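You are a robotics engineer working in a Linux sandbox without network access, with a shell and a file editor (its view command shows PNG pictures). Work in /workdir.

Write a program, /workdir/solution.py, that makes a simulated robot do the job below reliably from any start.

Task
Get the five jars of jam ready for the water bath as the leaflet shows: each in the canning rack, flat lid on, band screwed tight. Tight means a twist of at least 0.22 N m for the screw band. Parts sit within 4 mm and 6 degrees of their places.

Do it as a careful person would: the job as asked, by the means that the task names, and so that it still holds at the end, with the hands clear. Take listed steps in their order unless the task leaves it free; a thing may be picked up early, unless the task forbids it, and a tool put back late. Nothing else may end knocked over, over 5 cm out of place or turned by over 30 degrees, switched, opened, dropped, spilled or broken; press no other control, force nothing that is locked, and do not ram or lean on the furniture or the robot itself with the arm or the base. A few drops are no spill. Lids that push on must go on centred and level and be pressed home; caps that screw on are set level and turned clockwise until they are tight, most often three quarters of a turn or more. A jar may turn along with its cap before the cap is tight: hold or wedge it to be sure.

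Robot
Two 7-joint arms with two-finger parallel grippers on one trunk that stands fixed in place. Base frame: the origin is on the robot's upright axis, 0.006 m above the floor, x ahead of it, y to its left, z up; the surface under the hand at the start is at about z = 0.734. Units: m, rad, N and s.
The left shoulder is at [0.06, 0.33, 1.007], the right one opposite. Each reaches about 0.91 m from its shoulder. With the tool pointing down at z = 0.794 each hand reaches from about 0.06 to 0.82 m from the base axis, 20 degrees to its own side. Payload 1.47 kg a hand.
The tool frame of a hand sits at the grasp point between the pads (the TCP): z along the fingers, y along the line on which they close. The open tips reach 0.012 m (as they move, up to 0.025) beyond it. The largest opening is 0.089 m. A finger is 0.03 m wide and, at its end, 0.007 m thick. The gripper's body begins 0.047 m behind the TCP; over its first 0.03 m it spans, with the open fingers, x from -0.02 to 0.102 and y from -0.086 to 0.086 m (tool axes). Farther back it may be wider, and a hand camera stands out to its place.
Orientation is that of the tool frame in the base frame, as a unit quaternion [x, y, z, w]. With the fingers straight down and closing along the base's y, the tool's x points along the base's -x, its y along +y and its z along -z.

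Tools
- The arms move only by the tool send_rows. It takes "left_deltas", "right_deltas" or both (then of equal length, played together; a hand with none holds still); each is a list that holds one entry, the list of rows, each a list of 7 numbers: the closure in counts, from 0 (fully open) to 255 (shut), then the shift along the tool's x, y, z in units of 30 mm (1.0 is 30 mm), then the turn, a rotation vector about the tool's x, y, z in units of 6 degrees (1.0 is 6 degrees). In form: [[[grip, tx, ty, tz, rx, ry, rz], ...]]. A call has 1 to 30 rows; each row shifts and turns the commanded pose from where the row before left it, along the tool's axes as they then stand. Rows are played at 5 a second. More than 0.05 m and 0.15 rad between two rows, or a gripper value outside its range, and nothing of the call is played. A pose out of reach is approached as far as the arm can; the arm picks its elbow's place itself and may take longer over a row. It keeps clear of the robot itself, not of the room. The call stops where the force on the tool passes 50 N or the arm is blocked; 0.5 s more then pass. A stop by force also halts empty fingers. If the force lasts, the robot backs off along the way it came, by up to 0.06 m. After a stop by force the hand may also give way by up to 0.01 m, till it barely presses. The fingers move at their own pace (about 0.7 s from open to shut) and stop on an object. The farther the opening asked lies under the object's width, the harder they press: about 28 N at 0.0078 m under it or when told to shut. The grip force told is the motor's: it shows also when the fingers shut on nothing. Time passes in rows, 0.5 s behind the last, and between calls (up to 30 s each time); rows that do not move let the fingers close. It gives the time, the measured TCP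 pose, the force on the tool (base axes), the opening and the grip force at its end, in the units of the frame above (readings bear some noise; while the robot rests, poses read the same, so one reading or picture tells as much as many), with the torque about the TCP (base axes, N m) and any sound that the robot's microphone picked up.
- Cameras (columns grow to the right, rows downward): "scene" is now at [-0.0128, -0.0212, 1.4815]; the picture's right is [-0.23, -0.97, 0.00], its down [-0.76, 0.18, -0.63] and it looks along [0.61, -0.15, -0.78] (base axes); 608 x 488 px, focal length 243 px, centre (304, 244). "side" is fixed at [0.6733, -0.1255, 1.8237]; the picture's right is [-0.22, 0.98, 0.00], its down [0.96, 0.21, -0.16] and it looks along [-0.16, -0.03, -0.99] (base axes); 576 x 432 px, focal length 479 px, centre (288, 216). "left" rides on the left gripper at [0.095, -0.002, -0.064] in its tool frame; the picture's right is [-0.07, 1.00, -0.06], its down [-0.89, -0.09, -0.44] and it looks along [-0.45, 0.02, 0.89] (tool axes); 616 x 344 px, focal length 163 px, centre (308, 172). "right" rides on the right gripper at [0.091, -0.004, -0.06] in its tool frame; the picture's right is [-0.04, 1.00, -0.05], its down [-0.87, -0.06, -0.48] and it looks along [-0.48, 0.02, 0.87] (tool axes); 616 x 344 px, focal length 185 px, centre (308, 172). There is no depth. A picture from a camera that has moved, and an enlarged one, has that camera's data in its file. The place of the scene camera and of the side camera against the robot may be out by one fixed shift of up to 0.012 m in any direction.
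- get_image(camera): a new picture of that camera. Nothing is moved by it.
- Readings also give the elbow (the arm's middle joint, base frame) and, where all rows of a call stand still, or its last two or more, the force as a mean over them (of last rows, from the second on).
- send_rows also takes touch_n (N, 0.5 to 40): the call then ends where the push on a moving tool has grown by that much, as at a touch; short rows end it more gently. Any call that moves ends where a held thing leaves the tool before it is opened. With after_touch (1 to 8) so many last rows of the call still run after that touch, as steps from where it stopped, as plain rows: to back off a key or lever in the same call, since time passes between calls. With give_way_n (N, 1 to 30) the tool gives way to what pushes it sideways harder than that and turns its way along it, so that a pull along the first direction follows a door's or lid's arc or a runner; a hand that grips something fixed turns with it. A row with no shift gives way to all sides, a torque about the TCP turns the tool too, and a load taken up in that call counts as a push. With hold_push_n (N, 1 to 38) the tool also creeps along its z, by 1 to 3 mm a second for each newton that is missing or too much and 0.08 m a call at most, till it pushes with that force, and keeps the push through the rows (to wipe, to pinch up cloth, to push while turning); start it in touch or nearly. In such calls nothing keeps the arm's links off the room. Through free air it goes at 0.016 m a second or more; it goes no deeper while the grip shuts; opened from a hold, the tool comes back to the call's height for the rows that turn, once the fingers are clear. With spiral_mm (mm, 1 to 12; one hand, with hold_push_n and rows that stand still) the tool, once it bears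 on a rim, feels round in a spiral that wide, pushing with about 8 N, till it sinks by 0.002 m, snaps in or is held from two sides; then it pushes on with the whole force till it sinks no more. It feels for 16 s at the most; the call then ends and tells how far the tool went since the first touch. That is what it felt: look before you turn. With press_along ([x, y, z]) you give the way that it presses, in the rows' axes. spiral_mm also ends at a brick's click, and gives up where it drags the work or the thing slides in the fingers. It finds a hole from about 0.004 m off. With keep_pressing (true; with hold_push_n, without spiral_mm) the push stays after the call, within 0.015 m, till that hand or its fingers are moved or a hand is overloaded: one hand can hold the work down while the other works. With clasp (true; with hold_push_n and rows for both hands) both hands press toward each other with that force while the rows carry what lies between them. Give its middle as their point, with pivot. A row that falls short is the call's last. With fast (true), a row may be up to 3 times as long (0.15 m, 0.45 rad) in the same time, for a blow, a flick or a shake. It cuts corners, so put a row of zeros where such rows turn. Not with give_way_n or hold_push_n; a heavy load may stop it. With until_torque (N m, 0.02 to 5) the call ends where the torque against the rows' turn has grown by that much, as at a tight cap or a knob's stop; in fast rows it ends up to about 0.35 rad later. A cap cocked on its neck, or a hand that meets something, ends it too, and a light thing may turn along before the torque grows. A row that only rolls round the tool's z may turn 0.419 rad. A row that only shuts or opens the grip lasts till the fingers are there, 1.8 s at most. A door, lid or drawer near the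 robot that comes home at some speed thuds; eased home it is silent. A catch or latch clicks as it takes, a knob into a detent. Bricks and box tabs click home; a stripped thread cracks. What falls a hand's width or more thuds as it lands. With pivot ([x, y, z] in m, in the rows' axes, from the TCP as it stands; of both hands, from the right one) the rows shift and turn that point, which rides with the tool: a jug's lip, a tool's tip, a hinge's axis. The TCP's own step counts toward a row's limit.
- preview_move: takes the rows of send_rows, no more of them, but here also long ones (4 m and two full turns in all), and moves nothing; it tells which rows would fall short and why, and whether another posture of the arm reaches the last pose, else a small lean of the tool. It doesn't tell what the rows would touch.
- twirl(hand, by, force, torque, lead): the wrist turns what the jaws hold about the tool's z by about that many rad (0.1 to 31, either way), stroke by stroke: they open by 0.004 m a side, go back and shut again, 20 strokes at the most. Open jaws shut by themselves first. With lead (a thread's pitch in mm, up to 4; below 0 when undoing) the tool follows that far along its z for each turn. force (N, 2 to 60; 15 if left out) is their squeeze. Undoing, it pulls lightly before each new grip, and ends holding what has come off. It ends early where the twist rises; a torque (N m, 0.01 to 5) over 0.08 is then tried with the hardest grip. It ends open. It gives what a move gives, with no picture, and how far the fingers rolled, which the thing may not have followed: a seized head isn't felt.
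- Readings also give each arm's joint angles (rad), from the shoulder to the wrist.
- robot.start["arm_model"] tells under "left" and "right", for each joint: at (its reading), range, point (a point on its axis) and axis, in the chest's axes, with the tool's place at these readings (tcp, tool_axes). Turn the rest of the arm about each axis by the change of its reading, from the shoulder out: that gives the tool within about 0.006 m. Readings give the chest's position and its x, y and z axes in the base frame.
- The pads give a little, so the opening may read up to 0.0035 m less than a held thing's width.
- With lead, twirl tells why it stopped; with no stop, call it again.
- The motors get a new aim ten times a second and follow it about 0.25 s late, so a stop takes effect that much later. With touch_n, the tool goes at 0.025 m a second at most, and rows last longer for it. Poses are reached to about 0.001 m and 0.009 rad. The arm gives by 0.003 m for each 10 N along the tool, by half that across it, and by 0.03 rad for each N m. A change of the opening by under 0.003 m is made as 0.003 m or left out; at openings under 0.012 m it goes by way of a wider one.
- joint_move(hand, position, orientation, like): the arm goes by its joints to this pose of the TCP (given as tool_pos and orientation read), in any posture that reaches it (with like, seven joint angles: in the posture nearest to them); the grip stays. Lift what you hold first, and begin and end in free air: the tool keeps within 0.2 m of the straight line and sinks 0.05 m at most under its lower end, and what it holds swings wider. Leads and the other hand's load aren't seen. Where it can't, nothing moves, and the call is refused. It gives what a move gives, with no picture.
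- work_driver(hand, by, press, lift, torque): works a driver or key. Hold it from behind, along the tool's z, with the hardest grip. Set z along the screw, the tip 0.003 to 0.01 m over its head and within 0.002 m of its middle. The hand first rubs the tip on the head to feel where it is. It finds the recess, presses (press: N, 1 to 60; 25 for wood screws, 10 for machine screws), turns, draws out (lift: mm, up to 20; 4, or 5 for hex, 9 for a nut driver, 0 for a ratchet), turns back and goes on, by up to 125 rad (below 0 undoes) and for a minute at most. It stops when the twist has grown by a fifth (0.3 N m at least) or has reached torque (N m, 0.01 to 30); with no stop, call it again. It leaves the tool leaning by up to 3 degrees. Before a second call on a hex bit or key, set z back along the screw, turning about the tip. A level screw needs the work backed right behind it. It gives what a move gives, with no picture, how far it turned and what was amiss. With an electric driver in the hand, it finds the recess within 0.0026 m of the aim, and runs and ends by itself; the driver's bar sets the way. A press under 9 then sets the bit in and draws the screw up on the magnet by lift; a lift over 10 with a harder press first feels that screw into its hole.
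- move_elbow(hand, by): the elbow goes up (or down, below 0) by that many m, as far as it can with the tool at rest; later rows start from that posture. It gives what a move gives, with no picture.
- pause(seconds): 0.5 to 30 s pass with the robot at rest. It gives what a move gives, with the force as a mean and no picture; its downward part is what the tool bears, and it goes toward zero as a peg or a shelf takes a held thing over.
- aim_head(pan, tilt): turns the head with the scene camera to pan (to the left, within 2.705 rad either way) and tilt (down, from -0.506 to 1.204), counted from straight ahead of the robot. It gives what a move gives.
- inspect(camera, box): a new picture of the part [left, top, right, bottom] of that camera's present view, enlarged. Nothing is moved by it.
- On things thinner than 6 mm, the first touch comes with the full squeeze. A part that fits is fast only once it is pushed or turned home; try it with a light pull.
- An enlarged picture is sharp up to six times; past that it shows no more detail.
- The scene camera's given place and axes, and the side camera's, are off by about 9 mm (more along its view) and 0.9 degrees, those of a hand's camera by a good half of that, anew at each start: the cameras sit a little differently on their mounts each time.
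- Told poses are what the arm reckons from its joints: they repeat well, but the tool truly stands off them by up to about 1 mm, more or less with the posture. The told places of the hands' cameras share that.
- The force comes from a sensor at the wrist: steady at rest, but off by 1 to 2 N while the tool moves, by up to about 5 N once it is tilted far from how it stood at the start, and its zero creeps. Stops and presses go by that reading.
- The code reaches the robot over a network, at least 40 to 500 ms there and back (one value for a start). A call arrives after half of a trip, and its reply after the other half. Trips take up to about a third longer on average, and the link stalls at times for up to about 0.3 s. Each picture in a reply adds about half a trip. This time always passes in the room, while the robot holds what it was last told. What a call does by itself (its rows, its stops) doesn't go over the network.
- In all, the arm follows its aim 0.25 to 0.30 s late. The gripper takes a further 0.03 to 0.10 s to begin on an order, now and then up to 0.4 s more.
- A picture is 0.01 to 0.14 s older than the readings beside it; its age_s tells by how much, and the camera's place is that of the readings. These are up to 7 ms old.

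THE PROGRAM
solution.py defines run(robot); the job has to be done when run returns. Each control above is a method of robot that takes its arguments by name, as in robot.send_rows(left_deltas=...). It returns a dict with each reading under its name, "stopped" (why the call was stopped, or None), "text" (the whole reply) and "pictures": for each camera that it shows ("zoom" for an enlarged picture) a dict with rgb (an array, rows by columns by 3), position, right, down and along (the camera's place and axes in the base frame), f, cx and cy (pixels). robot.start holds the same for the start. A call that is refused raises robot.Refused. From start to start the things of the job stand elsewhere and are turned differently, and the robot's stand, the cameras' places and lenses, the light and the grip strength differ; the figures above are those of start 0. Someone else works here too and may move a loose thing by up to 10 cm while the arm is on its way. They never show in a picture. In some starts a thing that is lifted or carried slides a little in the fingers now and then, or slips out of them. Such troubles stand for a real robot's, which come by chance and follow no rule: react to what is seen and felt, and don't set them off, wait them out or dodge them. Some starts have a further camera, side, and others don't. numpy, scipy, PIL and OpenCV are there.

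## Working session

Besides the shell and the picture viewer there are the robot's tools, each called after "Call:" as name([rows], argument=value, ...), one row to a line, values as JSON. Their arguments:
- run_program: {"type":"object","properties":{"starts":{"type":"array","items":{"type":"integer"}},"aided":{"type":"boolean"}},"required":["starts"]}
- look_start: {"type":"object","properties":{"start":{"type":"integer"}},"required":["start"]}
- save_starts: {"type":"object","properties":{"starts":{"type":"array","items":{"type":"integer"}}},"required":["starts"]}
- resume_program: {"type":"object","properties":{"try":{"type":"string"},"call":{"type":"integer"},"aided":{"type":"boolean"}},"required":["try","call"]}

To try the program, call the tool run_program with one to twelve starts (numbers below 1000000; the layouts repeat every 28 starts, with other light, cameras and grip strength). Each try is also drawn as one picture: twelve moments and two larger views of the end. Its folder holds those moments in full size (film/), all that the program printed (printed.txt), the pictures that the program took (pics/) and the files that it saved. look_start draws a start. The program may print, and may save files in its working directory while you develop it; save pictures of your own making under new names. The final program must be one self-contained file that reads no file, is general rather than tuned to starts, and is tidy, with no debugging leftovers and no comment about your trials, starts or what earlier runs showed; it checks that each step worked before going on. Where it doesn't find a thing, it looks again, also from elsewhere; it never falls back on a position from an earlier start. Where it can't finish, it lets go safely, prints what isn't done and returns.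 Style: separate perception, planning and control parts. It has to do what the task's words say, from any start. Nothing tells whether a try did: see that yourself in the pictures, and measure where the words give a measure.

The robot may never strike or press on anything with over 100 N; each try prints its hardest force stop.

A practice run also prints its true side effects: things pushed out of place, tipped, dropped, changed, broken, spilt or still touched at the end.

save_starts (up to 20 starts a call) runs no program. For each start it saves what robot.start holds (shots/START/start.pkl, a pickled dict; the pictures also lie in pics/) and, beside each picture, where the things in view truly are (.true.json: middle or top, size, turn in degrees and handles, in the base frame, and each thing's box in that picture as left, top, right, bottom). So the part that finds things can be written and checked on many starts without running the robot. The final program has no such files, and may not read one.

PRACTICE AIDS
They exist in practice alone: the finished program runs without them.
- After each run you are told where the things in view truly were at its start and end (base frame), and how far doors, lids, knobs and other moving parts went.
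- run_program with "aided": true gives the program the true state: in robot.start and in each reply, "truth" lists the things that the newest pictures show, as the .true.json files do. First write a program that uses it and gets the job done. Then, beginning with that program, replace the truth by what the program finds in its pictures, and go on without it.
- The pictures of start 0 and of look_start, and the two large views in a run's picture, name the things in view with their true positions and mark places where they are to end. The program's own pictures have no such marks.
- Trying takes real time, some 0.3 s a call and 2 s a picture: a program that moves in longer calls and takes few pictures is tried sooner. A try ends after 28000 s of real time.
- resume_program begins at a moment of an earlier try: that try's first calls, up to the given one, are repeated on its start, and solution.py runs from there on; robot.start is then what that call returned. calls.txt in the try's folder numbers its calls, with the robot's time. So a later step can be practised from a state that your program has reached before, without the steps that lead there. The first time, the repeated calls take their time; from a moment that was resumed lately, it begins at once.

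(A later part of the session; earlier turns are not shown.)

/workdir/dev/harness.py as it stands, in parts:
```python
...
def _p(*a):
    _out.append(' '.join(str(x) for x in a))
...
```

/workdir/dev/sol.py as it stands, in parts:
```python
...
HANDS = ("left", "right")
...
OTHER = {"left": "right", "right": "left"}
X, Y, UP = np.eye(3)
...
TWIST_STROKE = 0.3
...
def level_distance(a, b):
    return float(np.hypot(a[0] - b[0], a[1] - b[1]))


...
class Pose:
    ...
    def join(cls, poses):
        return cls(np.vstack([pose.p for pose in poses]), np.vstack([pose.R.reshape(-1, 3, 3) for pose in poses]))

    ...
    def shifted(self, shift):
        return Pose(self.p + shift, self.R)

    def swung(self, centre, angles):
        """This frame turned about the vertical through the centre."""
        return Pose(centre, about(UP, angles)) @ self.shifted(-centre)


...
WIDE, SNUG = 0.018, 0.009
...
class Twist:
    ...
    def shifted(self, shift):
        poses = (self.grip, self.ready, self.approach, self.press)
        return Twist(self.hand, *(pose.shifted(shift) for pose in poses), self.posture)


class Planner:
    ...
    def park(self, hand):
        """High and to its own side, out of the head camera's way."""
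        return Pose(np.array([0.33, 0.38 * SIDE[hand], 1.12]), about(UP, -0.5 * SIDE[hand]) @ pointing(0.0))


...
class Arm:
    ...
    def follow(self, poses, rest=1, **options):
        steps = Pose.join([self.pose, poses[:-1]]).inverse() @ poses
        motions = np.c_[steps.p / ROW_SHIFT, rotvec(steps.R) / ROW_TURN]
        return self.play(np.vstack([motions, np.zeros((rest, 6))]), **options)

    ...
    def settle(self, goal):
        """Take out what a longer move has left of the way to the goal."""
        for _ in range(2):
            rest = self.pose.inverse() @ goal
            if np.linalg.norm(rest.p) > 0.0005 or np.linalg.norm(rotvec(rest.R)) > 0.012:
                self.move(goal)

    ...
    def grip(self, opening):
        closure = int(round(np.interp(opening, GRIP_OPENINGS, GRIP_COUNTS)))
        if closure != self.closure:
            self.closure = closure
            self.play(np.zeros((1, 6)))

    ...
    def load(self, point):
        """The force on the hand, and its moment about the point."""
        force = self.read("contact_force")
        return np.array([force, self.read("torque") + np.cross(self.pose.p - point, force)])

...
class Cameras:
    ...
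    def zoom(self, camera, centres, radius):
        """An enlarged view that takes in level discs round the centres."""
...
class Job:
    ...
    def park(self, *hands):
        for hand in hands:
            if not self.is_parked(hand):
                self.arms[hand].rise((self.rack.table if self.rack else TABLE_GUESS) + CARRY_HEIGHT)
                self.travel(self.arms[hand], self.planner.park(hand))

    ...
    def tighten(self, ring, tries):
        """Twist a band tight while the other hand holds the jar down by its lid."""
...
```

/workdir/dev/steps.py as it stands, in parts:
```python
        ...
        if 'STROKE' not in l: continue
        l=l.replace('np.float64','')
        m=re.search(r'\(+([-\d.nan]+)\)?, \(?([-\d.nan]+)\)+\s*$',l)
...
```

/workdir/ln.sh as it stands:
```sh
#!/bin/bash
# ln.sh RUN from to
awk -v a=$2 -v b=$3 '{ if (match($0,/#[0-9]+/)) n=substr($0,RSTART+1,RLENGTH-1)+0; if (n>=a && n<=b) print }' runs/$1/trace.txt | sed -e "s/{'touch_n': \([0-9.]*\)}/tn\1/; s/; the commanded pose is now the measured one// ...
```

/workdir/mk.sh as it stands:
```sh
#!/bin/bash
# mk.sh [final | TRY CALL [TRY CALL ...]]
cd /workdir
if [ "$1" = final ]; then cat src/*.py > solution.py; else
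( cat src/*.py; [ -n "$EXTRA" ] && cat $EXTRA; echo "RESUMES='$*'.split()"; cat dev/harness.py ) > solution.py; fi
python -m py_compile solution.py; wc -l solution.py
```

Call:
resume_program(try="021_start13", call=795, aided=true)

```text
start 13: the program ran to its end; ended at 1935 s after 801 calls; force stops 0; side effects: none; picture: runs/022_start13/film.png
truly, at the start (base frame, m): canning rack middle [0.596, -0.177, 0.765], turned -109.0 degrees; canning jar middle [0.705, 0.14, 0.779], turned -120.0 degrees; flat lid middle [0.64, -0.409, 0.761], turned 72.0 degrees; canning jar middle [0.704, 0.205, 0.779], turned 72.0 degrees; flat lid middle [0.627, -0.492, 0.761], turned 74.0 degrees; canning jar middle [0.616, 0.127, 0.779], turned 151.0 degrees; flat lid middle [0.536, -0.398, 0.761], turned 89.0 degrees; canning jar middle [0.688, 0.057, 0.779], turned 129.0 degrees; flat lid middle [0.528, -0.481, 0.761], turned -102.0 degrees; canning jar middle [0.43, -0.173, 0.771], turned 86.0 degrees; flat lid middle [0.435, -0.385, 0.761], turned -72.0 degrees; screw band middle [0.606, 0.224, 0.755], turned 64.0 degrees; screw band middle [0.491, 0.3, 0.747], turned 68.0 degrees; screw band middle [0.441, 0.0, 0.747], turned -58.0 degrees; screw band middle [0.408, -0.254, 0.747], turned 140.0 degrees; screw band middle [0.405, -0.467, 0.755], turned 100.0 degrees
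truly, at the end (base frame, m): canning rack middle [0.598, -0.177, 0.765], turned -109.0 degrees; canning jar middle [0.533, -0.198, 0.777], turned 117.0 degrees; flat lid middle [0.598, -0.244, 0.807], turned -137.0 degrees; canning jar middle [0.558, -0.122, 0.777], turned -177.0 degrees; flat lid middle [0.558, -0.122, 0.807], turned -109.0 degrees; canning jar middle [0.661, -0.2, 0.777], turned -159.0 degrees; flat lid middle [0.661, -0.2, 0.807], turned -174.0 degrees; canning jar middle [0.639, -0.124, 0.777], turned -118.0 degrees; flat lid middle [0.639, -0.124, 0.807], turned 67.0 degrees; canning jar middle [0.598, -0.243, 0.777], turned -151.0 degrees; flat lid middle [0.533, -0.199, 0.807], turned 175.0 degrees; screw band middle [0.533, -0.198, 0.803], turned -87.0 degrees; screw band middle [0.558, -0.122, 0.803], turned -80.0 degrees; screw band middle [0.661, -0.2, 0.803], turned 42.0 degrees; screw band middle [0.639, -0.124, 0.803], turned -78.0 degrees; screw band middle [0.598, -0.243, 0.803], turned 178.0 degrees
/-2:-12 -17.9:-4/-2:-12
ring 2 right way 1 rel 249.0 0.9:3/3:1 2.0:2/1:2 2.9:2/2:3 3.9:8/6:3 5.2:8/7:4 5.8:11/9:5 7.1:12/10:5 7.9:12/13:5 9.0:17/19:7 9.7:16/18:7 11.1:23/21:8 12.1:27/25:8 13.0:29/28:8 13.7:31/32:9 15.0:36/36:10 16.0:43/41:10 17.0:45/46:11 18.1:53/50:12 18.8:52/50:12 19.7:56/56:13 21.1:60/59:13 22.2:65/65:14 23.1:63/61:13 24.4:63/61:13 24.8:60/58:13 26.7:53/51:15
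ring 1 right way 1 rel 310.0 0.8:19/15:1 2.0:21/22:2 2.8:23/24:3 4.0:25/23:3 5.1:23/22:3 5.8:22/22:3 6.9:18/16:3 8.0:16/12:3 9.3:15/13:3 9.8:14/12:3 10.8:27/25:4 12.1:35/35:5 13.0:39/38:5 13.9:39/36:6 15.2:49/45:6 15.8:51/47:7 17.0:55/54:8 17.9:59/57:8
ring 1 right way -1 rel 318.0 -0.7:-16/-15:0 -1.9:-21/-24:0 -3.0:-15/-14:0 -4.4:-15/-15:0 -4.7:-11/-11:0 -6.1:-21/-20:-1 -6.6:-28/-30:-1 -8.0:-40/-41:-1 -8.9:-41/-44:-2 -10.3:-29/-30:-3 -11.4:-28/-27:-4 -12.0:-22/-22:-5 -13.3:-18/-21:-6 -13.7:-17/-19:-6 -15.0:-13/-15:-8 -16.2:-10/-13:-9 -17.0:-7/-9:-10 -18.0:-4/-6:-11
ring 1 right way 1 rel 307.0 0.8:6/4:0 2.1:10/8:1 2.8:14/12:2 4.0:17/17:3 5.0:17/17:3 6.2:14/13:4 6.9:15/16:4 7.7:19/20:4 9.1:25/25:6 10.1:27/26:6 10.7:28/29:7 12.4:36/33:8 12.7:36/37:8 14.1:43/43:9 14.7:45/43:9 16.1:52/51:10 17.0:55/53:11 18.1:59/58:10 18.7:65/64:11 20.4:64/64:11 20.8:61/60:11 22.3:65/64:12 23.0:58/57:13 24.0:56/57:13 25.1:52/52:13 26.4:46/44:13
ring 0 right way 1 rel 150.0 0.8:19/20:1 1.8:22/22:2 2.9:26/25:3 4.0:28/33:4 5.1:39/44:5 6.0:40/44:5 6.8:44/45:6 8.4:40/41:6 8.7:37/37:6 10.1:34/31:6 11.1:31/29:6 12.1:28/28:6 13.4:27/24:6 13.9:24/22:6 15.3:18/14:6 16.1:13/12:6 16.7:15/14:6 18.1:24/24:6
ring 0 right way -1 rel 156.0 -1.1:-13/-14:1 -1.8:-17/-20:0 -2.8:-26/-34:0 -3.7:-32/-37:0 -5.1:-33/-40:-1 -6.3:-24/-30:-2 -6.8:-23/-28:-3 -8.1:-18/-24:-4 -9.0:-14/-21:-5 -10.2:-12/-14:-6 -10.9:-9/-11:-7 -12.4:-4/-7:-10 -13.0:-4/-5:-10 -14.0:-4/-5:-11 -14.8:-3/-8:-12 -16.3:-4/-7:-13 -17.2:-5/-7:-14 -17.9:-3/-8:-15
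ring 0 right way 1 rel 141.0 0.9:1/1:0 2.0:3/2:1 2.9:4/2:2 4.2:4/3:3 4.7:2/3:4 6.2:5/6:5 7.0:7/8:6 7.9:10/10:7 8.7:12/14:8 10.1:11/11:8 11.0:14/16:8 12.1:18/19:9 12.8:19/20:10 14.4:25/27:11 15.0:23/23:12 16.1:31/28:13 16.7:34/33:13 18.1:39/41:14 18.8:42/44:15 20.1:49/49:15 20.8:49/52:15 21.8:53/54:15 23.1:63/62:16 24.0:62/64:17 25.0:61/61:17 26.1:63/64:17
Ring 1 is ready; its band bore 0.37 N m.
Ring 2 is ready; its band bore 0.38 N m.
Ring 3 is ready; its band bore 0.43 N m.
Ring 4 is ready; its band bore 0.36 N m.
Not done: the band at ring 5 isn't surely tight; it bore 0.00 N m.
calls 1596 real 1234
```

```bash
cd /workdir; cat runs/022_start13/printed.txt; grep -E 'STROKE|SKIP' runs/021_start13/trace.txt | sed 's/np.float64//g'; grep SKIP runs/022_start13/trace.txt
```

```text
resumed ['021_start13', 795]
ring 4 right way 1 rel 26.0 0.5:25/27:0 2.0:26/30:1 3.2:24/29:1 4.1:17/23:1 5.2:10/15:1 6.1:14/19:1 6.7:10/14:1 7.7:28/31:1 9.3:35/39:2 9.8:38/42:2 11.1:45/49:2 11.7:50/52:2 13.1:54/59:3 14.1:58/64:4 14.8:63/68:4 16.1:67/70:5 17.0:57/63:5 18.1:60/64:5
ring 4 right way -1 rel 31.0 -0.6:-11/-7:0 -1.4:-30/-30:0 -3.0:-23/-21:0 -4.4:-22/-20:0 -5.0:-22/-20:-1 -5.9:-12/-13:0 -7.1:-10/-11:0 -8.1:-14/-13:-1 -8.6:-23/-23:-1 -10.2:-37/-33:-1 -10.8:-39/-36:-1 -11.8:-49/-47:-2 -13.3:-32/-30:-3 -14.3:-25/-24:-4 -15.2:-12/-11:-5 -16.0:-9/-7:-6 -17.2:-5/-3:-7 -18.0:-3/-2:-8
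ring 4 right way 1 rel 23.0 1.1:15/16:1 1.7:17/17:1 2.9:23/22:3 4.2:18/18:3 5.1:17/18:3 6.0:18/16:3 7.0:17/21:3 7.6:27/30:3 9.3:34/34:4 9.9:39/40:5 10.7:39/38:5 12.0:47/47:6 13.1:51/54:7 13.7:56/56:7 15.3:64/65:7 15.7:66/66:7 17.2:63/65:7 18.2:64/65:7 19.2:62/63:8 20.1:56/57:9 20.8:54/57:9 22.6:50/48:9 22.8:47/47:9 24.0:46/46:9 25.2:45/43:9 25.9:41/42:9
solution.py:1793: RuntimeWarning: invalid value encountered in arcsin
  _p('#%d t%.0f' % (s.n, rep['time']), h[0], _stack(), n, o or '', rep[h + '_tool_pos'], 'F', rep[h + '_contact_force'], 'T', rep[h + '_torque'], 'R', np.degrees(np.arcsin(Rotation.from_quat(rep[h + '_orientation']).as_matrix()[2, :2])), 'o', rep[h + '_opening'], rep[h + '_grip_force'], 'q', np.array(rep[h + '_joint angles']),
ring 3 right way 1 rel 199.0 0.7:12/14:0 1.7:25/25:0 2.8:29/29:1 3.9:31/30:1 5.1:39/39:1 5.8:44/43:2 7.0:49/47:2 7.9:53/53:3 9.0:57/56:3 9.8:62/60:4 11.4:64/62:3 12.0:55/54:3 12.8:58/57:4 14.4:54/52:5 15.0:52/48:5 15.9:48/47:5 17.5:47/44:5 17.8:45/42:5
ring 3 right way -1 rel 203.0 -0.8:-25/-26:1 -1.4:-42/-43:0 -2.9:-41/-44:0 -4.2:-31/-34:0 -4.9:-38/-41:0 -6.2:-33/-34:0 -7.2:-31/-29:0 -7.8:-30/-33:0 -8.9:-28/-32:0 -10.2:-22/-26:0 -11.4:-14/-17:0 -11.8:-11/-14:0 -13.2:-13/-15:0 -13.8:-14/-16:0 -14.8:-27/-30:-1 -16.1:-37/-40:-1 -16.8:-43/-48:-1 -18.2:-38/-42:-2
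ring 3 right way 1 rel 202.0 0.7:26/25:-1 2.2:13/14:-1 3.1:12/11:-1 3.7:13/13:-1 5.0:27/30:-1 5.8:39/41:-1 6.9:47/49:0 8.0:53/51:0 8.7:54/53:0 10.3:60/59:0 11.1:66/64:1 12.0:63/62:1 12.8:63/63:1 14.4:54/56:2 15.0:52/55:2 16.3:46/46:2 17.0:49/49:2 17.9:45/45:2 19.2:33/34:2 19.9:42/42:2 21.3:38/38:2 22.0:37/36:2 23.4:33/30:2 23.9:29/31:2 25.3:28/27:2 25.9:24/24:2
ring 2 right way 1 rel 256.0 0.8:16/22:-1 2.0:21/24:0 2.8:27/32:1 4.0:32/34:2 5.0:34/37:3 6.0:33/34:3 7.0:28/33:3 8.1:27/30:3 9.3:23/28:3 9.9:17/20:3 11.1:17/19:3 12.1:14/17:3 12.8:23/27:3 13.9:28/33:4 14.7:37/41:4 16.0:44/48:5 17.0:47/49:4 17.8:51/53:5
ring 2 right way -1 rel 261.0 -0.6:-24/-21:0 -2.2:-10/-9:0 -2.8:-15/-13:0 -4.1:-13/-11:-1 -4.9:-15/-12:-1 -5.8:-31/-26:0 -6.9:-37/-34:-1 -8.0:-30/-27:-1 -9.1:-22/-20:-4 -10.4:-17/-17:-5 -10.8:-18/-17:-5 -12.3:-14/-13:-7 -13.2:-8/-9:-8 -14.1:-9/-9:-8 -14.9:-6/-2:-9 -15.8:-5/-3:-10 -17.6:-3/-2:-12 -17.9:-4/-2:-12
ring 2 right way 1 rel 249.0 0.9:3/3:1 2.0:2/1:2 2.9:2/2:3 3.9:8/6:3 5.2:8/7:4 5.8:11/9:5 7.1:12/10:5 7.9:12/13:5 9.0:17/19:7 9.7:16/18:7 11.1:23/21:8 12.1:27/25:8 13.0:29/28:8 13.7:31/32:9 15.0:36/36:10 16.0:43/41:10 17.0:45/46:11 18.1:53/50:12 18.8:52/50:12 19.7:56/56:13 21.1:60/59:13 22.2:65/65:14 23.1:63/61:13 24.4:63/61:13 24.8:60/58:13 26.7:53/51:15
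ring 1 right way 1 rel 310.0 0.8:19/15:1 2.0:21/22:2 2.8:23/24:3 4.0:25/23:3 5.1:23/22:3 5.8:22/22:3 6.9:18/16:3 8.0:16/12:3 9.3:15/13:3 9.8:14/12:3 10.8:27/25:4 12.1:35/35:5 13.0:39/38:5 13.9:39/36:6 15.2:49/45:6 15.8:51/47:7 17.0:55/54:8 17.9:59/57:8
ring 1 right way -1 rel 318.0 -0.7:-16/-15:0 -1.9:-21/-24:0 -3.0:-15/-14:0 -4.4:-15/-15:0 -4.7:-11/-11:0 -6.1:-21/-20:-1 -6.6:-28/-30:-1 -8.0:-40/-41:-1 -8.9:-41/-44:-2 -10.3:-29/-30:-3 -11.4:-28/-27:-4 -12.0:-22/-22:-5 -13.3:-18/-21:-6 -13.7:-17/-19:-6 -15.0:-13/-15:-8 -16.2:-10/-13:-9 -17.0:-7/-9:-10 -18.0:-4/-6:-11
ring 1 right way 1 rel 307.0 0.8:6/4:0 2.1:10/8:1 2.8:14/12:2 4.0:17/17:3 5.0:17/17:3 6.2:14/13:4 6.9:15/16:4 7.7:19/20:4 9.1:25/25:6 10.1:27/26:6 10.7:28/29:7 12.4:36/33:8 12.7:36/37:8 14.1:43/43:9 14.7:45/43:9 16.1:52/51:10 17.0:55/53:11 18.1:59/58:10 18.7:65/64:11 20.4:64/64:11 20.8:61/60:11 22.3:65/64:12 23.0:58/57:13 24.0:56/57:13 25.1:52/52:13 26.4:46/44:13
ring 0 right way 1 rel 150.0 0.8:19/20:1 1.8:22/22:2 2.9:26/25:3 4.0:28/33:4 5.1:39/44:5 6.0:40/44:5 6.8:44/45:6 8.4:40/41:6 8.7:37/37:6 10.1:34/31:6 11.1:31/29:6 12.1:28/28:6 13.4:27/24:6 13.9:24/22:6 15.3:18/14:6 16.1:13/12:6 16.7:15/14:6 18.1:24/24:6
ring 0 right way -1 rel 156.0 -1.1:-13/-14:1 -1.8:-17/-20:0 -2.8:-26/-34:0 -3.7:-32/-37:0 -5.1:-33/-40:-1 -6.3:-24/-30:-2 -6.8:-23/-28:-3 -8.1:-18/-24:-4 -9.0:-14/-21:-5 -10.2:-12/-14:-6 -10.9:-9/-11:-7 -12.4:-4/-7:-10 -13.0:-4/-5:-10 -14.0:-4/-5:-11 -14.8:-3/-8:-12 -16.3:-4/-7:-13 -17.2:-5/-7:-14 -17.9:-3/-8:-15
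ring 0 right way 1 rel 141.0 0.9:1/1:0 2.0:3/2:1 2.9:4/2:2 4.2:4/3:3 4.7:2/3:4 6.2:5/6:5 7.0:7/8:6 7.9:10/10:7 8.7:12/14:8 10.1:11/11:8 11.0:14/16:8 12.1:18/19:9 12.8:19/20:10 14.4:25/27:11 15.0:23/23:12 16.1:31/28:13 16.7:34/33:13 18.1:39/41:14 18.8:42/44:15 20.1:49/49:15 20.8:49/52:15 21.8:53/54:15 23.1:63/62:16 24.0:62/64:17 25.0:61/61:17 26.1:63/64:17
Ring 1 is ready; its band bore 0.37 N m.
Ring 2 is ready; its band bore 0.38 N m.
Ring 3 is ready; its band bore 0.43 N m.
Ring 4 is ready; its band bore 0.36 N m.
Not done: the band at ring 5 isn't surely tight; it bore 0.00 N m.
calls 1596 real 1234
   STROKE start (45.0, 150.0)
   STROKE 0.35 0.38 0.37 | P -0.04 -0.25 -0.26 -0.25 | g 27.5 27.9 27.9 | band,rel (29.0, 150.0)
   STROKE 0.35 0.21 0.36 | P -0.06 -0.23 -0.25 -0.25 | g 27.4 26.7 25.5 | band,rel (25.0, 150.0)
   STROKE start (-62.0, 311.0)
   STROKE 0.39 0.37 0.38 | P -0.07 -0.25 -0.26 -0.27 | g 27.1 28.3 27.1 | band,rel (-77.0, 311.0)
   STROKE 0.39 0.36 0.36 | P -0.09 -0.28 -0.27 -0.26 | g 27.2 27.9 27.8 | band,rel (-94.0, 312.0)
   STROKE start (-76.0, 255.0)
   STROKE 0.11 0.43 0.45 | P -0.02 -0.12 -0.25 -0.22 | g 26.8 25.7 26.3 | band,rel (-84.0, 255.0)
   STROKE 0.43 0.42 0.38 | P -0.04 -0.20 -0.21 -0.20 | g 28.0 27.6 27.4 | band,rel (-94.0, 255.0)
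   STROKE start (-70.0, 199.0)
   STROKE 0.09 0.19 0.34 | P 0.07 0.04 0.03 -0.09 | g 27.7 27.5 27.4 | band,rel (-86.0, 199.0)
   STROKE 0.33 0.36 0.42 | P 0.04 -0.10 -0.10 -0.10 | g 27.2 27.8 28.2 | band,rel (-102.0, 199.0)
   STROKE 0.14 0.37 0.35 | P 0.04 -0.06 -0.10 -0.09 | g 27.0 26.0 26.2 | band,rel (-110.0, 199.0)
   STROKE start (158.0, 25.0)
   STROKE 0.39 0.37 0.34 | P -0.08 -0.19 -0.18 -0.18 | g 28.1 27.8 28.2 | band,rel (141.0, 27.0)
   STROKE 0.34 0.17 0.40 | P -0.03 -0.20 -0.17 -0.20 | g 27.9 26.0 26.1 | band,rel (138.0, 26.0)
```

```bash
cd /workdir
grep -E 'STROKE' runs/021_start37/trace.txt runs/021_start14/trace.txt -h | sed 's/np.float64//g' | head -48; ./ln.sh 021_start13 613 650 230 | grep -v bear_down
```

```text
   STROKE start (-60.0, 0.0)
   STROKE -0.02 0.13 0.27 | P -0.11 -0.12 -0.20 -0.22 | g 27.4 28.1 27.9 | band,rel (-76.0, 15.0)
   STROKE 0.39 0.20 0.25 | P -0.09 -0.28 -0.20 -0.17 | g 26.9 26.8 26.7 | band,rel (-90.0, 16.0)
   STROKE 0.12 0.34 0.28 | P -0.06 -0.18 -0.21 -0.23 | g 27.8 27.3 27.5 | band,rel (-107.0, 17.0)
   STROKE 0.28 0.13 0.40 | P -0.13 -0.23 -0.20 -0.22 | g 27.1 27.1 25.9 | band,rel (-112.0, 17.0)
   STROKE 0.18 0.14 0.12 | P -0.10 -0.19 -0.13 -0.12 | g 27.6 27.5 27.9 | band,rel (-129.0, 17.0)
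   STROKE 0.19 0.06 0.11 | P -0.10 -0.13 -0.08 -0.15 | g 27.9 26.8 26.1 | band,rel (-136.0, 17.0)
   STROKE 0.25 0.17 0.15 | P -0.10 -0.15 -0.14 -0.01 | g 27.7 27.6 28.1 | band,rel (-154.0, 18.0)
   STROKE start (-65.0, 242.0)
   STROKE 0.18 0.11 0.03 | P -0.07 -0.19 -0.21 -0.16 | g 27.3 27.6 27.7 | band,rel (-81.0, 258.0)
   STROKE 0.01 0.04 0.27 | P -0.08 -0.09 -0.09 -0.23 | g 27.5 27.9 27.1 | band,rel (-96.0, 273.0)
   STROKE 0.23 0.18 0.20 | P -0.08 -0.18 -0.09 -0.12 | g 28.3 27.7 27.7 | band,rel (-113.0, 274.0)
   STROKE 0.22 0.40 0.36 | P 0.01 -0.22 -0.22 -0.26 | g 27.9 27.7 27.2 | band,rel (-129.0, 274.0)
   STROKE 0.21 0.35 0.35 | P -0.14 -0.26 -0.26 -0.23 | g 27.0 26.2 25.9 | band,rel (-135.0, 274.0)
   STROKE start (10.0, 354.0)
   STROKE 0.16 0.46 0.39 | P -0.04 -0.16 -0.22 -0.23 | g 27.7 27.6 27.5 | band,rel (-6.0, 358.0)
   STROKE 0.13 0.37 0.37 | P -0.09 -0.20 -0.25 -0.23 | g 27.0 25.9 25.5 | band,rel (-12.0, 358.0)
   STROKE start (114.0, 43.0)
   STROKE 0.01 0.11 0.03 | P -0.07 -0.06 -0.12 -0.10 | g 27.8 27.7 27.6 | band,rel (97.0, 60.0)
   STROKE 0.35 0.34 0.23 | P -0.01 -0.22 -0.19 -0.23 | g 27.7 27.9 28.0 | band,rel (89.0, 64.0)
   STROKE 0.42 0.40 0.37 | P -0.05 -0.21 -0.21 -0.23 | g 27.5 28.0 27.9 | band,rel (73.0, 64.0)
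   STROKE start (133.0, 176.0)
   STROKE 0.02 0.02 0.01 | P -0.00 -0.03 -0.03 -0.01 | g 27.6 27.8 27.8 | band,rel (116.0, 193.0)
   STROKE 0.10 0.04 0.35 | P -0.02 -0.03 -0.05 -0.15 | g 27.6 27.5 27.0 | band,rel (99.0, 209.0)
   STROKE 0.16 0.29 0.43 | P -0.02 -0.15 -0.20 -0.19 | g 26.8 25.8 25.6 | band,rel (93.0, 209.0)
   STROKE 0.35 0.42 0.43 | P -0.01 -0.18 -0.20 -0.17 | g 27.4 27.5 27.1 | band,rel (77.0, 209.0)
   STROKE 0.13 0.41 0.38 | P -0.07 -0.12 -0.19 -0.16 | g 26.7 25.9 25.5 | band,rel (70.0, 210.0)
   STROKE start (40.0, 188.0)
   STROKE 0.13 0.04 0.00 | P 0.08 -0.02 0.06 -0.11 | g 27.7 27.3 27.7 | band,rel (23.0, 205.0)
   STROKE 0.03 0.03 0.12 | P 0.03 0.01 0.04 -0.04 | g 28.0 28.1 27.5 | band,rel (7.0, 221.0)
   STROKE 0.21 0.14 0.16 | P 0.05 -0.09 0.07 0.07 | g 28.6 27.2 28.0 | band,rel (-10.0, 226.0)
   STROKE 0.18 0.18 0.17 | P 0.06 -0.07 -0.08 -0.01 | g 27.9 27.5 27.8 | band,rel (-26.0, 226.0)
   STROKE 0.18 0.22 0.16 | P 0.02 0.01 0.01 -0.08 | g 27.2 27.2 26.4 | band,rel (-35.0, 227.0)
   STROKE 0.34 0.32 0.36 | P 0.04 -0.07 -0.07 -0.09 | g 28.3 27.6 27.3 | band,rel (-52.0, 227.0)
   STROKE 0.31 0.19 0.35 | P 0.03 -0.05 -0.07 -0.06 | g 27.7 27.9 27.8 | band,rel (-68.0, 227.0)
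   STROKE start (40.0, 276.0)
   STROKE 0.08 0.04 0.15 | P 0.13 0.01 0.12 0.05 | g 27.4 28.4 27.3 | band,rel (24.0, 292.0)
   STROKE 0.43 0.42 0.42 | P 0.13 -0.07 -0.06 -0.05 | g 27.5 27.7 28.2 | band,rel (7.0, 294.0)
   STROKE 0.28 0.24 0.44 | P 0.12 -0.08 -0.04 -0.06 | g 28.0 25.6 25.7 | band,rel (3.0, 294.0)
   STROKE 0.40 0.44 0.21 | P 0.10 -0.11 -0.06 0.05 | g 27.6 27.9 28.3 | band,rel (-14.0, 295.0)
   STROKE start (-115.0, 262.0)
   STROKE 0.43 0.41 0.43 | P 0.11 -0.06 -0.05 -0.04 | g 27.7 27.7 27.3 | band,rel (-130.0, 262.0)
   STROKE 0.45 0.45 0.43 | P 0.09 -0.05 -0.06 -0.02 | g 27.3 27.6 27.5 | band,rel (-146.0, 262.0)
   STROKE start (116.0, 158.0)
   STROKE 0.16 0.45 0.50 | P 0.07 0.14 -0.14 -0.12 | g 27.4 26.6 26.6 | band,rel (103.0, 158.0)
   STROKE 0.40 0.40 0.39 | P 0.04 -0.11 -0.11 -0.11 | g 27.5 28.2 27.5 | band,rel (87.0, 158.0)
   STROKE start (-155.0, 13.0)
   STROKE 0.11 0.15 0.52 | P 0.05 -0.00 -0.01 -0.11 | g 27.6 27.0 26.0 | band,rel (-164.0, 21.0)
 #613 fit release>confirm>look band [ 531.3 -199.2 810.2] moved [ 1. -2.4 0.2] tilt 0.4 score 0.87 band | ERR [-1.7 -0.1 0.2] tilt 0 yaw -70 jar 129.0
== POINT 613 tighten (0 0) real 1426
#614 t995 l tighten>take_arm>park>travel>go joint_move [0.3297 0.3803 1.1202] F [0.3 -0.4 0.4] T [0.06 0.04 -0.01] R [0.3 0.1] o 0.062 0.1 q [-0.2 -0.7 -0. 2.2 -0. 1.6 -0.7] 
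#615 t998 r tighten>travel>go joint_move [0.6352 -0.212 0.9088] F [0.2 -0.1 -0.2] T [0.03 0.03 -0.02] R [-22.8 0.2] o 0.0616 0.0 q [0. 0.5 0.1 1.6 0.4 1.1 1.3] 
#616 t1001 r tighten>approach>feel 14 tn4.0 [0.6626 -0.2068 0.8488] F [0.3 0.0 -0.3] T [0.02 0.04 -0.01] R [-23.3 -0. ] o 0.0616 0.1 q [0. 0.6 0.1 1.5 0.4 1.1 1.3] 
 #617 fit tighten>look band [ 662. -197.9 810.4] moved [0.2 0.1 0.3] tilt 0.5 score 0.81 band | ERR [0. 0. 0.5] tilt 0 yaw 45 jar -165.0
#618 t1002 r tighten>settle>move 2 [0.663 -0.2062 0.844] F [0.3 -0.1 -0.3] T [0.05 0.05 -0.01] R [-22.7 0.1] o 0.0616 0.1 q [0. 0.6 0.1 1.5 0.4 1. 1.3] 
#619 t1004 r tighten>approach>feel 6 tn4.0 [0.6638 -0.2061 0.8197] F [0.2 -0.1 -0.3] T [0.04 0.04 -0.02] R [-23.1 -0.4] o 0.0616 0.0 q [0. 0.7 0.1 1.5 0.4 1. 1.2] 
#620 t1005 l tighten>grip 1 [0.33 0.3801 1.1202] F [0.1 -0.3 0.4] T [0.05 0.02 -0.01] R [0.1 0.1] o 0.0188 0.1 q [-0.2 -0.7 -0. 2.2 -0. 1.6 -0.7] 
#621 t1008 l tighten>travel>go joint_move [0.6623 -0.0822 0.9128] F [0.2 0.1 -0.2] T [-0.03 0.03 -0.04] R [66. 0.1] o 0.0188 0.0 q [ 0.3 0.8 0.1 1.4 1.3 1. -2. ] 
#622 t1012 l tighten>hold_down>approach>feel 17 tn4.0 [0.6616 -0.142 0.8556] F [0.3 0.5 -0.1] T [-0.04 0.04 -0.05] R [66. 0.1] o 0.0188 0.0 q [ 0.4 1. 0.2 1.2 1.3 0.9 -2. ] 
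#623 t1014 l tighten>hold_down>approach>feel 9 tn4.0 [0.6633 -0.183 0.8398] F [0.4 0.6 -0.1] T [-0.06 0.04 -0.06] R [66. -0.4] o 0.0188 0.0 q [ 0.4 1.1 0.2 1.1 1.3 0.8 -2. ] 
#624 t1015 l tighten>hold_down>settle>move 2 [0.6622 -0.1815 0.8413] F [0.5 0.5 -0.2] T [-0.07 0.04 -0.07] R [65.9 0.1] o 0.0188 0.1 q [ 0.4 1.1 0.2 1.1 1.3 0.8 -2. ] 
#625 t1016 l tighten>hold_down>settle>move 2 [0.662 -0.1825 0.8403] F [0.4 0.4 -0.2] T [-0.06 0.04 -0.06] R [65.9 0. ] o 0.0188 0.1 q [ 0.4 1.1 0.2 1.1 1.3 0.8 -2. ] 
#626 t1018 l tighten>hold_down>feel 10 tn3.0 [0.6624 -0.1828 0.8335] F [0.7 0.1 0.9] T [-0.06 0.02 -0.05] R [66. 0.] o 0.0188 0.1 q [ 0.4 1.1 0.2 1.1 1.3 0.8 -2. ] STOP:stopped in row 7 (left hand): TOUCH; the commanded pose now l
#627 t1020 l tighten>hold_down>feel 7 tn3.0 [0.6616 -0.182 0.8332] F [0.6 0.0 1.0] T [-0.06 0.04 -0.05] R [66.2 0. ] o 0.0188 0.0 q [ 0.4 1.1 0.2 1.1 1.3 0.8 -2. ] STOP:stopped in row 3 (left hand): TOUCH; the commanded pose now l
 STROKE start (45.0 150.0)
#636 t1030 r tighten>twist>settle>move 2 [0.6634 -0.2061 0.8192] F [0.3 -0.2 -0.4] T [0.06 0.05 -0.02] R [-23.2 -0.1] o 0.0616 0.0 q [0. 0.7 0.1 1.5 0.4 1. 1.2] OTHER F [-1.8 -2.7 28.2] T [-0.6 0.08 -0.07] 
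#637 t1032 r tighten>twist>grip 1 [0.6636 -0.2062 0.8195] F [2.2 0.3 0.8] T [0.0 0.06 -0.03] R [-22.9 -0. ] o 0.052 27.5 q [0. 0.7 0.1 1.5 0.4 1. 1.3] OTHER F [-1.9 -2.5 28.3] T [-0.6 0.07 -0.11] 
#638 t1034 r tighten>twist>swing 4 [0.6621 -0.206 0.8195] F [2.4 -0.5 1.1] T [0.09 0.07 0.31] R [-22.9 -0.1] o 0.052 27.5 q [0. 0.7 0.1 1.6 0.5 0.9 1.3] OTHER F [-2.5 -0.5 28.6] T [-0.57 0.09 -0.29] 
#639 t1035 r tighten>twist>swing 4 [0.6615 -0.2059 0.8193] F [-0.7 0.7 1.9] T [0.06 0.11 0.37] R [-23. -0.] o 0.052 27.9 q [0. 0.6 0.1 1.6 0.5 0.9 1.4] OTHER F [-1.9 -0.4 28.6] T [-0.56 0.1 -0.29] 
#640 t1036 r tighten>twist>swing 4 [0.6609 -0.2059 0.8194] F [2.6 1.7 0.9] T [0.1 0.13 0.33] R [-23.2 -0.1] o 0.052 27.9 q [0.1 0.6 0. 1.7 0.5 0.8 1.4] OTHER F [-1.5 -0.8 28.5] T [-0.56 0.06 -0.28] 
#641 t1037 r tighten>twist>grip 1 [0.6612 -0.207 0.8193] F [0.3 -0.1 -0.3] T [0.06 0.04 -0.01] R [-23.1 -0. ] o 0.0612 0.1 q [0.1 0.6 0. 1.7 0.5 0.8 1.5] OTHER F [-1.9 -0.4 28.7] T [-0.57 0.08 -0.15] 
 STROKE 0.35 0.38 0.37 | P -0.04 -0.25 -0.26 -0.25 | g 27.5 27.9 27.9 | band,rel (29.0 150.0)
#643 t1039 r tighten>twist>settle>move 4 [0.6626 -0.2059 0.8186] F [0.2 0.2 -0.4] T [0.02 0.04 -0.02] R [-23.1 0.2] o 0.0612 0.0 q [0. 0.7 0.1 1.5 0.4 1. 1.2] OTHER F [-1.7 -0.5 28.5] T [-0.57 0.09 -0.12] 
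#644 t1040 r tighten>twist>settle>move 2 [0.6631 -0.2059 0.8191] F [0.3 0.0 -0.3] T [0.03 0.05 -0.02] R [-23.1 0.2] o 0.0612 0.2 q [0. 0.7 0.1 1.5 0.4 1. 1.2] OTHER F [-1.8 -0.6 28.6] T [-0.57 0.08 -0.09] 
#645 t1042 r tighten>twist>grip 1 [0.664 -0.2061 0.8194] F [2.0 0.1 0.8] T [0.04 0.06 -0.04] R [-23.1 0.1] o 0.0528 27.6 q [0. 0.7 0.1 1.5 0.4 1. 1.2] OTHER F [-2.2 -0.3 28.6] T [-0.57 0.04 -0.09] 
#646 t1043 r tighten>twist>swing 4 [0.6627 -0.2055 0.8191] F [-0.8 -0.3 1.7] T [0.06 0.03 0.34] R [-23.1 -0.1] o 0.0528 27.4 q [0. 0.7 0.1 1.6 0.5 0.9 1.3] OTHER F [-1.1 -0.8 28.2] T [-0.57 0.07 -0.25] 
#647 t1045 r tighten>twist>swing 4 [0.6618 -0.2062 0.8193] F [-4.3 -1.4 0.0] T [0.04 0.07 0.23] R [-23. 0.2] o 0.0528 26.7 q [0. 0.6 0. 1.6 0.5 0.9 1.4] OTHER F [-0.7 -0.7 28.3] T [-0.57 0.09 -0.26] 
#648 t1046 r tighten>twist>swing 4 [0.661 -0.2062 0.8191] F [-1.7 -0.8 -0.6] T [0.04 0.25 0.36] R [-22.8 0. ] o 0.052 25.5 q [0.1 0.6 0. 1.7 0.5 0.8 1.5] OTHER F [-1.1 -0.6 28.3] T [-0.58 0.06 -0.27] 
#649 t1048 r tighten>twist>grip 1 [0.6618 -0.2062 0.8187] F [0.6 -0.2 -0.4] T [0.07 0.08 0.0] R [-22.8 -0. ] o 0.0612 0.0 q [0.1 0.6 0. 1.7 0.5 0.8 1.5] OTHER F [-1.6 -0.4 28.4] T [-0.59 0.09 -0.13] 
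 STROKE 0.35 0.21 0.36 | P -0.06 -0.23 -0.25 -0.25 | g 27.4 26.7 25.5 | band,rel (25.0 150.0)
```

```bash
cd /workdir && cat > dev/x_bypass.py <<'E'

def _yaws(self, arm, at):
    rep = arm.robot.inspect(camera=arm.hand, box=[200, 60, 420, 320]); o = []
    for k in ('screw band', 'flat lid', 'canning jar'):
        ts = [t for t in rep['truth'] if t['name'] == k and level_distance(t['centre'], at) < 0.03]
        o.append(ts[0] if ts else dict(yaw=np.nan, centre=[np.nan] * 3))
    return 'band %s rel %s lid %s' % (o[0]['yaw'], (o[2]['yaw'] - o[0]['yaw']) % 360, (o[2]['yaw'] - o[1]['yaw']) % 360)
def _stroke(self, arm, band, grip, way, lift, tag=''):
    other = self.arms[OTHER[arm.hand]]
    start = (grip if way > 0 else grip.swung(band.top, -TWIST_STROKE)).shifted(UP * lift)
    arm.settle(start)
    z1, z2 = arm.load(band.top), other.load(band.top)
    arm.grip(0.0); out = []; side = []
    for k in range(12):
        arm.follow(start.swung(band.top, -way * TWIST_STROKE / 12 * (k + 1))[None], rest=0)
        a, b = arm.load(band.top) - z1, other.load(band.top) - z2
        out.append('%d/%d' % (100 * a[1, 2], -100 * b[1, 2])); side.append(np.r_[np.hypot(*a[0, :2]), a[0, 2], 100 * np.hypot(*a[1, :2])])
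    arm.grip(2 * band.radius + SNUG)
    _p('   X', tag, 'way', way, 'lift', lift, ' '.join(out), '| side,fz,tilt', np.mean(side, 0), _yaws(self, arm, band.top))
def _twist(self, arm, band, grip):
    other = self.arms[OTHER[arm.hand]]
    _p('   X start', _yaws(self, arm, band.top))
    self.cameras.zoom(other.hand, band.top, 0.04)
    for way, lift in [(1, 0.004), (-1, 0.004), (-1, 0.004), (-1, 0.004), (1, 0.0), (-1, 0.0), (1, 0.004), (-1, 0.004), (1, -0.003), (-1, -0.003), (1, 0.004), (1, 0.004), (1, 0.004), (1, 0.004)]:
        _stroke(self, arm, band, grip, way, lift)
    return 0.3
Job.twist = _twist
def _work(self):
    for ring in (4, 0, 1):
        self.tighten(ring, 0)
    self.park(*HANDS)
Job.work = _work
E
EXTRA=dev/x_bypass.py ./mk.sh 021_start13 795
```

```text
1862 solution.py
```

Call:
resume_program(try="021_start13", call=795, aided=true)

```text
start 13: the program ran to its end; ended at 2074 s after 840 calls; force stops 0; side effects: none; picture: runs/023_start13/film.png
truly, at the start (base frame, m): canning rack middle [0.596, -0.177, 0.765], turned -109.0 degrees; canning jar middle [0.705, 0.14, 0.779], turned -120.0 degrees; flat lid middle [0.64, -0.409, 0.761], turned 72.0 degrees; canning jar middle [0.704, 0.205, 0.779], turned 72.0 degrees; flat lid middle [0.627, -0.492, 0.761], turned 74.0 degrees; canning jar middle [0.616, 0.127, 0.779], turned 151.0 degrees; flat lid middle [0.536, -0.398, 0.761], turned 89.0 degrees; canning jar middle [0.688, 0.057, 0.779], turned 129.0 degrees; flat lid middle [0.528, -0.481, 0.761], turned -102.0 degrees; canning jar middle [0.43, -0.173, 0.771], turned 86.0 degrees; flat lid middle [0.435, -0.385, 0.761], turned -72.0 degrees; screw band middle [0.606, 0.224, 0.755], turned 64.0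 degrees; screw band middle [0.491, 0.3, 0.747], turned 68.0 degrees; screw band middle [0.441, 0.0, 0.747], turned -58.0 degrees; screw band middle [0.408, -0.254, 0.747], turned 140.0 degrees; screw band middle [0.405, -0.467, 0.755], turned 100.0 degrees
truly, at the end (base frame, m): canning rack middle [0.599, -0.175, 0.765], turned -109.0 degrees; canning jar middle [0.533, -0.197, 0.777], turned 92.0 degrees; flat lid middle [0.597, -0.243, 0.807], turned -176.0 degrees; canning jar middle [0.558, -0.121, 0.777], turned 159.0 degrees; flat lid middle [0.558, -0.121, 0.807], turned -131.0 degrees; canning jar middle [0.664, -0.196, 0.777], turned 160.0 degrees; flat lid middle [0.664, -0.196, 0.807], turned 147.0 degrees; canning jar middle [0.638, -0.12, 0.777], turned -166.0 degrees; flat lid middle [0.639, -0.12, 0.807], turned 21.0 degrees; canning jar middle [0.597, -0.243, 0.777], turned 169.0 degrees; flat lid middle [0.533, -0.197, 0.807], turned 152.0 degrees; screw band middle [0.533, -0.197, 0.803], turned -106.0 degrees; screw band middle [0.558, -0.121, 0.803], turned -96.0 degrees; screw band middle [0.664, -0.196, 0.803], turned 10.0 degrees; screw band middle [0.638, -0.12, 0.803], turned -116.0 degrees; screw band middle [0.597, -0.243, 0.803], turned 137.0 degrees
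resumed ['021_start13', 795]
Ring 1 is ready; its band bore 0.37 N m.
Ring 2 is ready; its band bore 0.38 N m.
Ring 3 is ready; its band bore 0.43 N m.
Ring 4 is ready; its band bore 0.36 N m.
Ring 5 is ready; its band bore 0.30 N m.
calls 1635 real 2297
```

```bash
cd /workdir && grep '   X' runs/023_start13/trace.txt
```

```text
   X start band 158.0 rel 26.0 lid 344.0
   X  way 1 lift 0.004 33/14 45/16 36/14 39/13 41/14 43/14 41/15 42/12 42/14 41/14 41/15 42/14 | side,fz,tilt [ 3.7  5.6 13.5] band 143.0 rel 26.0 lid 344.0
   X  way -1 lift 0.004 -15/-7 -14/-8 -20/-12 -34/-18 -11/14 -14/0 -16/-8 -23/-9 -9/6 -12/7 -16/0 -16/-2 | side,fz,tilt [3.  2.2 6.5] band 155.0 rel 26.0 lid 344.0
   X  way -1 lift 0.004 -6/-5 -4/-1 0/1 -1/-1 -2/-7 -3/-4 -4/-6 -2/-1 -3/0 -3/0 -4/-2 -5/-5 | side,fz,tilt [ 3.7 -1.6 14.1] band 173.0 rel 9.0 lid 345.0
   X  way -1 lift 0.004 -1/-4 -6/-5 -5/0 -4/-3 -6/-2 -7/-3 -6/-2 -4/-4 -5/-2 -7/-3 -7/-3 -5/-3 | side,fz,tilt [ 1.7  4.8 11.8] band -171.0 rel 353.0 lid 344.0
   X  way 1 lift 0.0 3/0 2/0 2/2 2/1 0/2 3/5 4/5 5/3 7/9 4/5 4/5 5/4 | side,fz,tilt [ 4.4 -6.4 14.1] band 173.0 rel 9.0 lid 345.0
   X  way -1 lift 0.0 -3/-1 -2/-2 -3/-4 -2/-4 -4/-2 -3/-5 -6/-4 -4/-4 -6/-3 -6/-3 -6/-3 -5/-4 | side,fz,tilt [ 2.2  6.3 10.6] band -170.0 rel 352.0 lid 344.0
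   X  way 1 lift 0.004 6/0 7/1 5/1 3/0 3/2 5/3 6/2 6/2 6/0 7/1 6/0 7/1 | side,fz,tilt [ 3.9  3.1 11.8] band 173.0 rel 9.0 lid 344.0
   X  way -1 lift 0.004 -1/-2 0/0 -2/-1 -1/-4 -2/-3 -4/-3 -4/-3 -3/-3 -2/-3 -5/-4 -3/-1 -4/-3 | side,fz,tilt [3.3 4.  8.5] band -171.0 rel 353.0 lid 344.0
   X  way 1 lift -0.003 4/0 2/3 2/2 5/0 4/0 3/3 5/3 4/0 4/4 2/1 4/0 4/2 | side,fz,tilt [ 2.4  4.6 10.5] band 172.0 rel 10.0 lid 344.0
   X  way -1 lift -0.003 -4/0 -4/-2 -5/0 -5/0 -5/0 -6/0 -5/0 -6/-3 -9/-5 -7/-4 -6/-4 -6/-3 | side,fz,tilt [ 4.1 -1.6 23.1] band -171.0 rel 353.0 lid 344.0
   X  way 1 lift 0.004 9/1 6/2 4/2 3/1 4/4 6/1 6/3 4/2 4/0 4/2 6/1 6/2 | side,fz,tilt [ 3.2  0.4 20.9] band 171.0 rel 11.0 lid 345.0
   X  way 1 lift 0.004 1/5 2/2 5/4 0/1 6/3 5/4 5/2 9/5 16/7 14/9 13/8 15/10 | side,fz,tilt [1.6 5.8 8.5] band 158.0 rel 23.0 lid 344.0
   X  way 1 lift 0.004 1/2 7/6 13/8 24/9 23/11 29/10 25/10 32/12 29/12 32/12 32/13 30/13 | side,fz,tilt [ 1.5  6.1 12.6] band 141.0 rel 32.0 lid 345.0
   X  way 1 lift 0.004 25/11 32/10 37/11 30/14 26/11 26/12 27/12 27/13 19/10 17/11 18/9 19/10 | side,fz,tilt [2.6 5.2 9.6] band 136.0 rel 32.0 lid 345.0
   X start band 26.0 rel 150.0 lid 13.0
   X  way 1 lift 0.004 14/7 20/15 25/15 17/14 14/13 12/10 22/18 28/16 31/17 31/16 32/14 32/16 | side,fz,tilt [5.8 1.9 6.5] band 15.0 rel 156.0 lid 13.0
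   X  way -1 lift 0.004 -26/-17 -21/-19 -17/-19 -14/-17 -19/-19 -10/-12 -26/-18 -33/-18 -31/-18 -28/-16 -28/-18 -34/-20 | side,fz,tilt [ 3.5  0.6 11.9] band 32.0 rel 150.0 lid 13.0
   X  way -1 lift 0.004 -18/-9 -28/-9 -20/-10 -5/-8 -5/-2 -5/-3 -5/-2 -5/-2 -6/-1 -5/-2 -6/0 1/2 | side,fz,tilt [ 4.1  0.2 12.3] band 49.0 rel 135.0 lid 12.0
   X  way -1 lift 0.004 0/-1 0/-1 -3/0 -2/0 -3/-2 -3/-1 -2/0 -4/-2 -4/-1 -3/-3 -3/-3 -5/-3 | side,fz,tilt [ 4.8 -1.3  6.8] band 66.0 rel 118.0 lid 12.0
   X  way 1 lift 0.0 2/3 2/2 2/4 4/2 2/3 2/3 3/3 3/2 0/4 2/2 2/1 5/1 | side,fz,tilt [ 5.2  8.  13. ] band 49.0 rel 135.0 lid 13.0
   X  way -1 lift 0.0 0/2 -2/1 0/-1 1/0 -4/0 -4/0 -5/-1 -4/0 -6/-1 -3/0 -5/-1 -5/0 | side,fz,tilt [ 3.5  0.1 11. ] band 66.0 rel 118.0 lid 13.0
   X  way 1 lift 0.004 0/1 1/2 0/2 0/2 0/4 0/4 -1/4 1/3 2/3 1/5 1/4 0/3 | side,fz,tilt [ 2.3  1.9 18. ] band 49.0 rel 135.0 lid 13.0
   X  way -1 lift 0.004 -2/-4 -3/-4 -3/-3 -1/-3 -4/-4 -4/-3 -4/-3 -6/-4 -5/-3 -3/-5 -3/-5 -5/-3 | side,fz,tilt [4.8 3.6 6.7] band 66.0 rel 118.0 lid 13.0
   X  way 1 lift -0.003 4/3 3/2 2/2 4/6 6/4 5/5 6/3 5/3 5/4 5/2 5/2 6/5 | side,fz,tilt [ 2.1  7.5 11.4] band 49.0 rel 135.0 lid 13.0
   X  way -1 lift -0.003 -3/-1 -1/-4 -4/-2 -3/-3 -4/-4 -2/-3 -4/-3 -4/-5 -7/-5 -5/-1 -5/-6 -6/-4 | side,fz,tilt [ 4.4  5.2 18.3] band 66.0 rel 118.0 lid 13.0
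   X  way 1 lift 0.004 2/2 2/0 3/0 3/0 4/1 5/0 2/3 3/0 4/0 6/0 4/0 6/0 | side,fz,tilt [ 4.4  6.7 12.7] band 48.0 rel 136.0 lid 13.0
   X  way 1 lift 0.004 3/4 2/5 3/5 1/4 3/5 3/5 6/8 15/12 23/14 16/13 16/12 13/12 | side,fz,tilt [ 1.8  3.5 10.5] band 35.0 rel 148.0 lid 12.0
   X  way 1 lift 0.004 24/14 29/14 31/16 29/16 32/16 36/17 33/17 35/17 34/15 33/17 35/17 37/16 | side,fz,tilt [2.8 5.9 9.2] band 19.0 rel 149.0 lid 13.0
   X  way 1 lift 0.004 26/14 28/15 29/14 30/16 37/17 31/15 34/15 31/16 32/16 29/14 36/16 34/18 | side,fz,tilt [3.4 0.  8.7] band 4.0 rel 150.0 lid 13.0
   X start band -95.0 rel 311.0 lid 172.0
   X  way 1 lift 0.004 8/1 14/8 18/11 27/15 29/16 32/18 33/17 29/17 27/17 24/19 11/13 15/14 | side,fz,tilt [4.6 2.8 7.2] band -104.0 rel 317.0 lid 173.0
   X  way -1 lift 0.004 -24/-15 -19/-15 -16/-16 -11/-14 -16/-15 -20/-16 -6/-13 -5/-9 -9/-11 -12/-15 -17/-18 -21/-23 | side,fz,tilt [ 3.1 -0.1  9.6] band -87.0 rel 300.0 lid 172.0
   X  way -1 lift 0.004 -5/-2 -4/-4 -3/-3 -5/-4 -5/-3 -5/-3 -5/0 -6/-3 -6/-5 -8/-4 -17/-15 -19/-12 | side,fz,tilt [ 3.8  3.  15.6] band -69.0 rel 283.0 lid 173.0
   X  way -1 lift 0.004 -1/0 -5/-2 -5/-3 -4/0 -4/-3 -5/-4 -8/-5 -7/-5 -6/-4 -6/-4 -16/-15 -22/-18 | side,fz,tilt [ 5.3 -2.3  9.6] band -53.0 rel 267.0 lid 173.0
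   X  way 1 lift 0.0 3/0 2/1 2/2 9/4 1/3 2/3 3/3 2/4 2/3 3/3 3/2 4/3 | side,fz,tilt [ 2.6  5.3 11.1] band -70.0 rel 284.0 lid 173.0
   X  way -1 lift 0.0 -5/-1 -7/-2 -5/-4 -7/-3 -7/-3 -14/-8 -13/-10 -8/-8 -6/-6 -6/-4 -6/-5 -16/-14 | side,fz,tilt [ 3.9  4.2 11.4] band -54.0 rel 268.0 lid 172.0
   X  way 1 lift 0.004 0/0 3/2 2/3 2/3 1/2 3/4 2/1 2/5 2/1 4/4 2/5 3/3 | side,fz,tilt [3.5 4.  9.6] band -70.0 rel 284.0 lid 173.0
   X  way -1 lift 0.004 -4/-4 -4/-4 -3/-4 -4/-1 -3/-2 -9/-2 -8/-7 -5/-6 -6/-5 -7/-6 -14/-13 -20/-18 | side,fz,tilt [ 4.5 -1.3 16.1] band -53.0 rel 267.0 lid 172.0
   X  way 1 lift -0.003 4/1 3/2 4/-1 8/2 6/2 2/3 2/1 2/1 4/2 2/4 4/1 3/2 | side,fz,tilt [ 2.9  7.  12.9] band -71.0 rel 285.0 lid 172.0
   X  way -1 lift -0.003 -3/2 -5/-1 -5/-2 -4/-3 -4/-2 -10/-6 -11/-7 -9/-6 -6/-3 -4/-4 -5/-1 -5/-4 | side,fz,tilt [ 3.3  5.7 13.1] band -54.0 rel 268.0 lid 172.0
   X  way 1 lift 0.004 1/0 0/0 3/2 2/3 2/1 3/3 2/2 4/1 3/2 3/1 2/2 4/2 | side,fz,tilt [ 3.   5.9 12.5] band -71.0 rel 285.0 lid 172.0
   X  way 1 lift 0.004 2/2 3/5 2/4 2/4 2/3 2/3 7/5 4/2 4/3 5/3 5/3 3/3 | side,fz,tilt [3.8 6.1 8.1] band -88.0 rel 302.0 lid 172.0
   X  way 1 lift 0.004 3/1 3/0 4/2 13/7 16/13 15/11 15/11 28/15 31/17 33/18 37/17 39/18 | side,fz,tilt [ 4.8 -0.1  7.7] band -100.0 rel 310.0 lid 172.0
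   X  way 1 lift 0.004 32/13 33/15 30/16 34/15 31/15 31/16 32/15 32/16 29/16 30/16 29/14 32/17 | side,fz,tilt [ 4.5 -1.3  8.5] band -117.0 rel 311.0 lid 173.0
```

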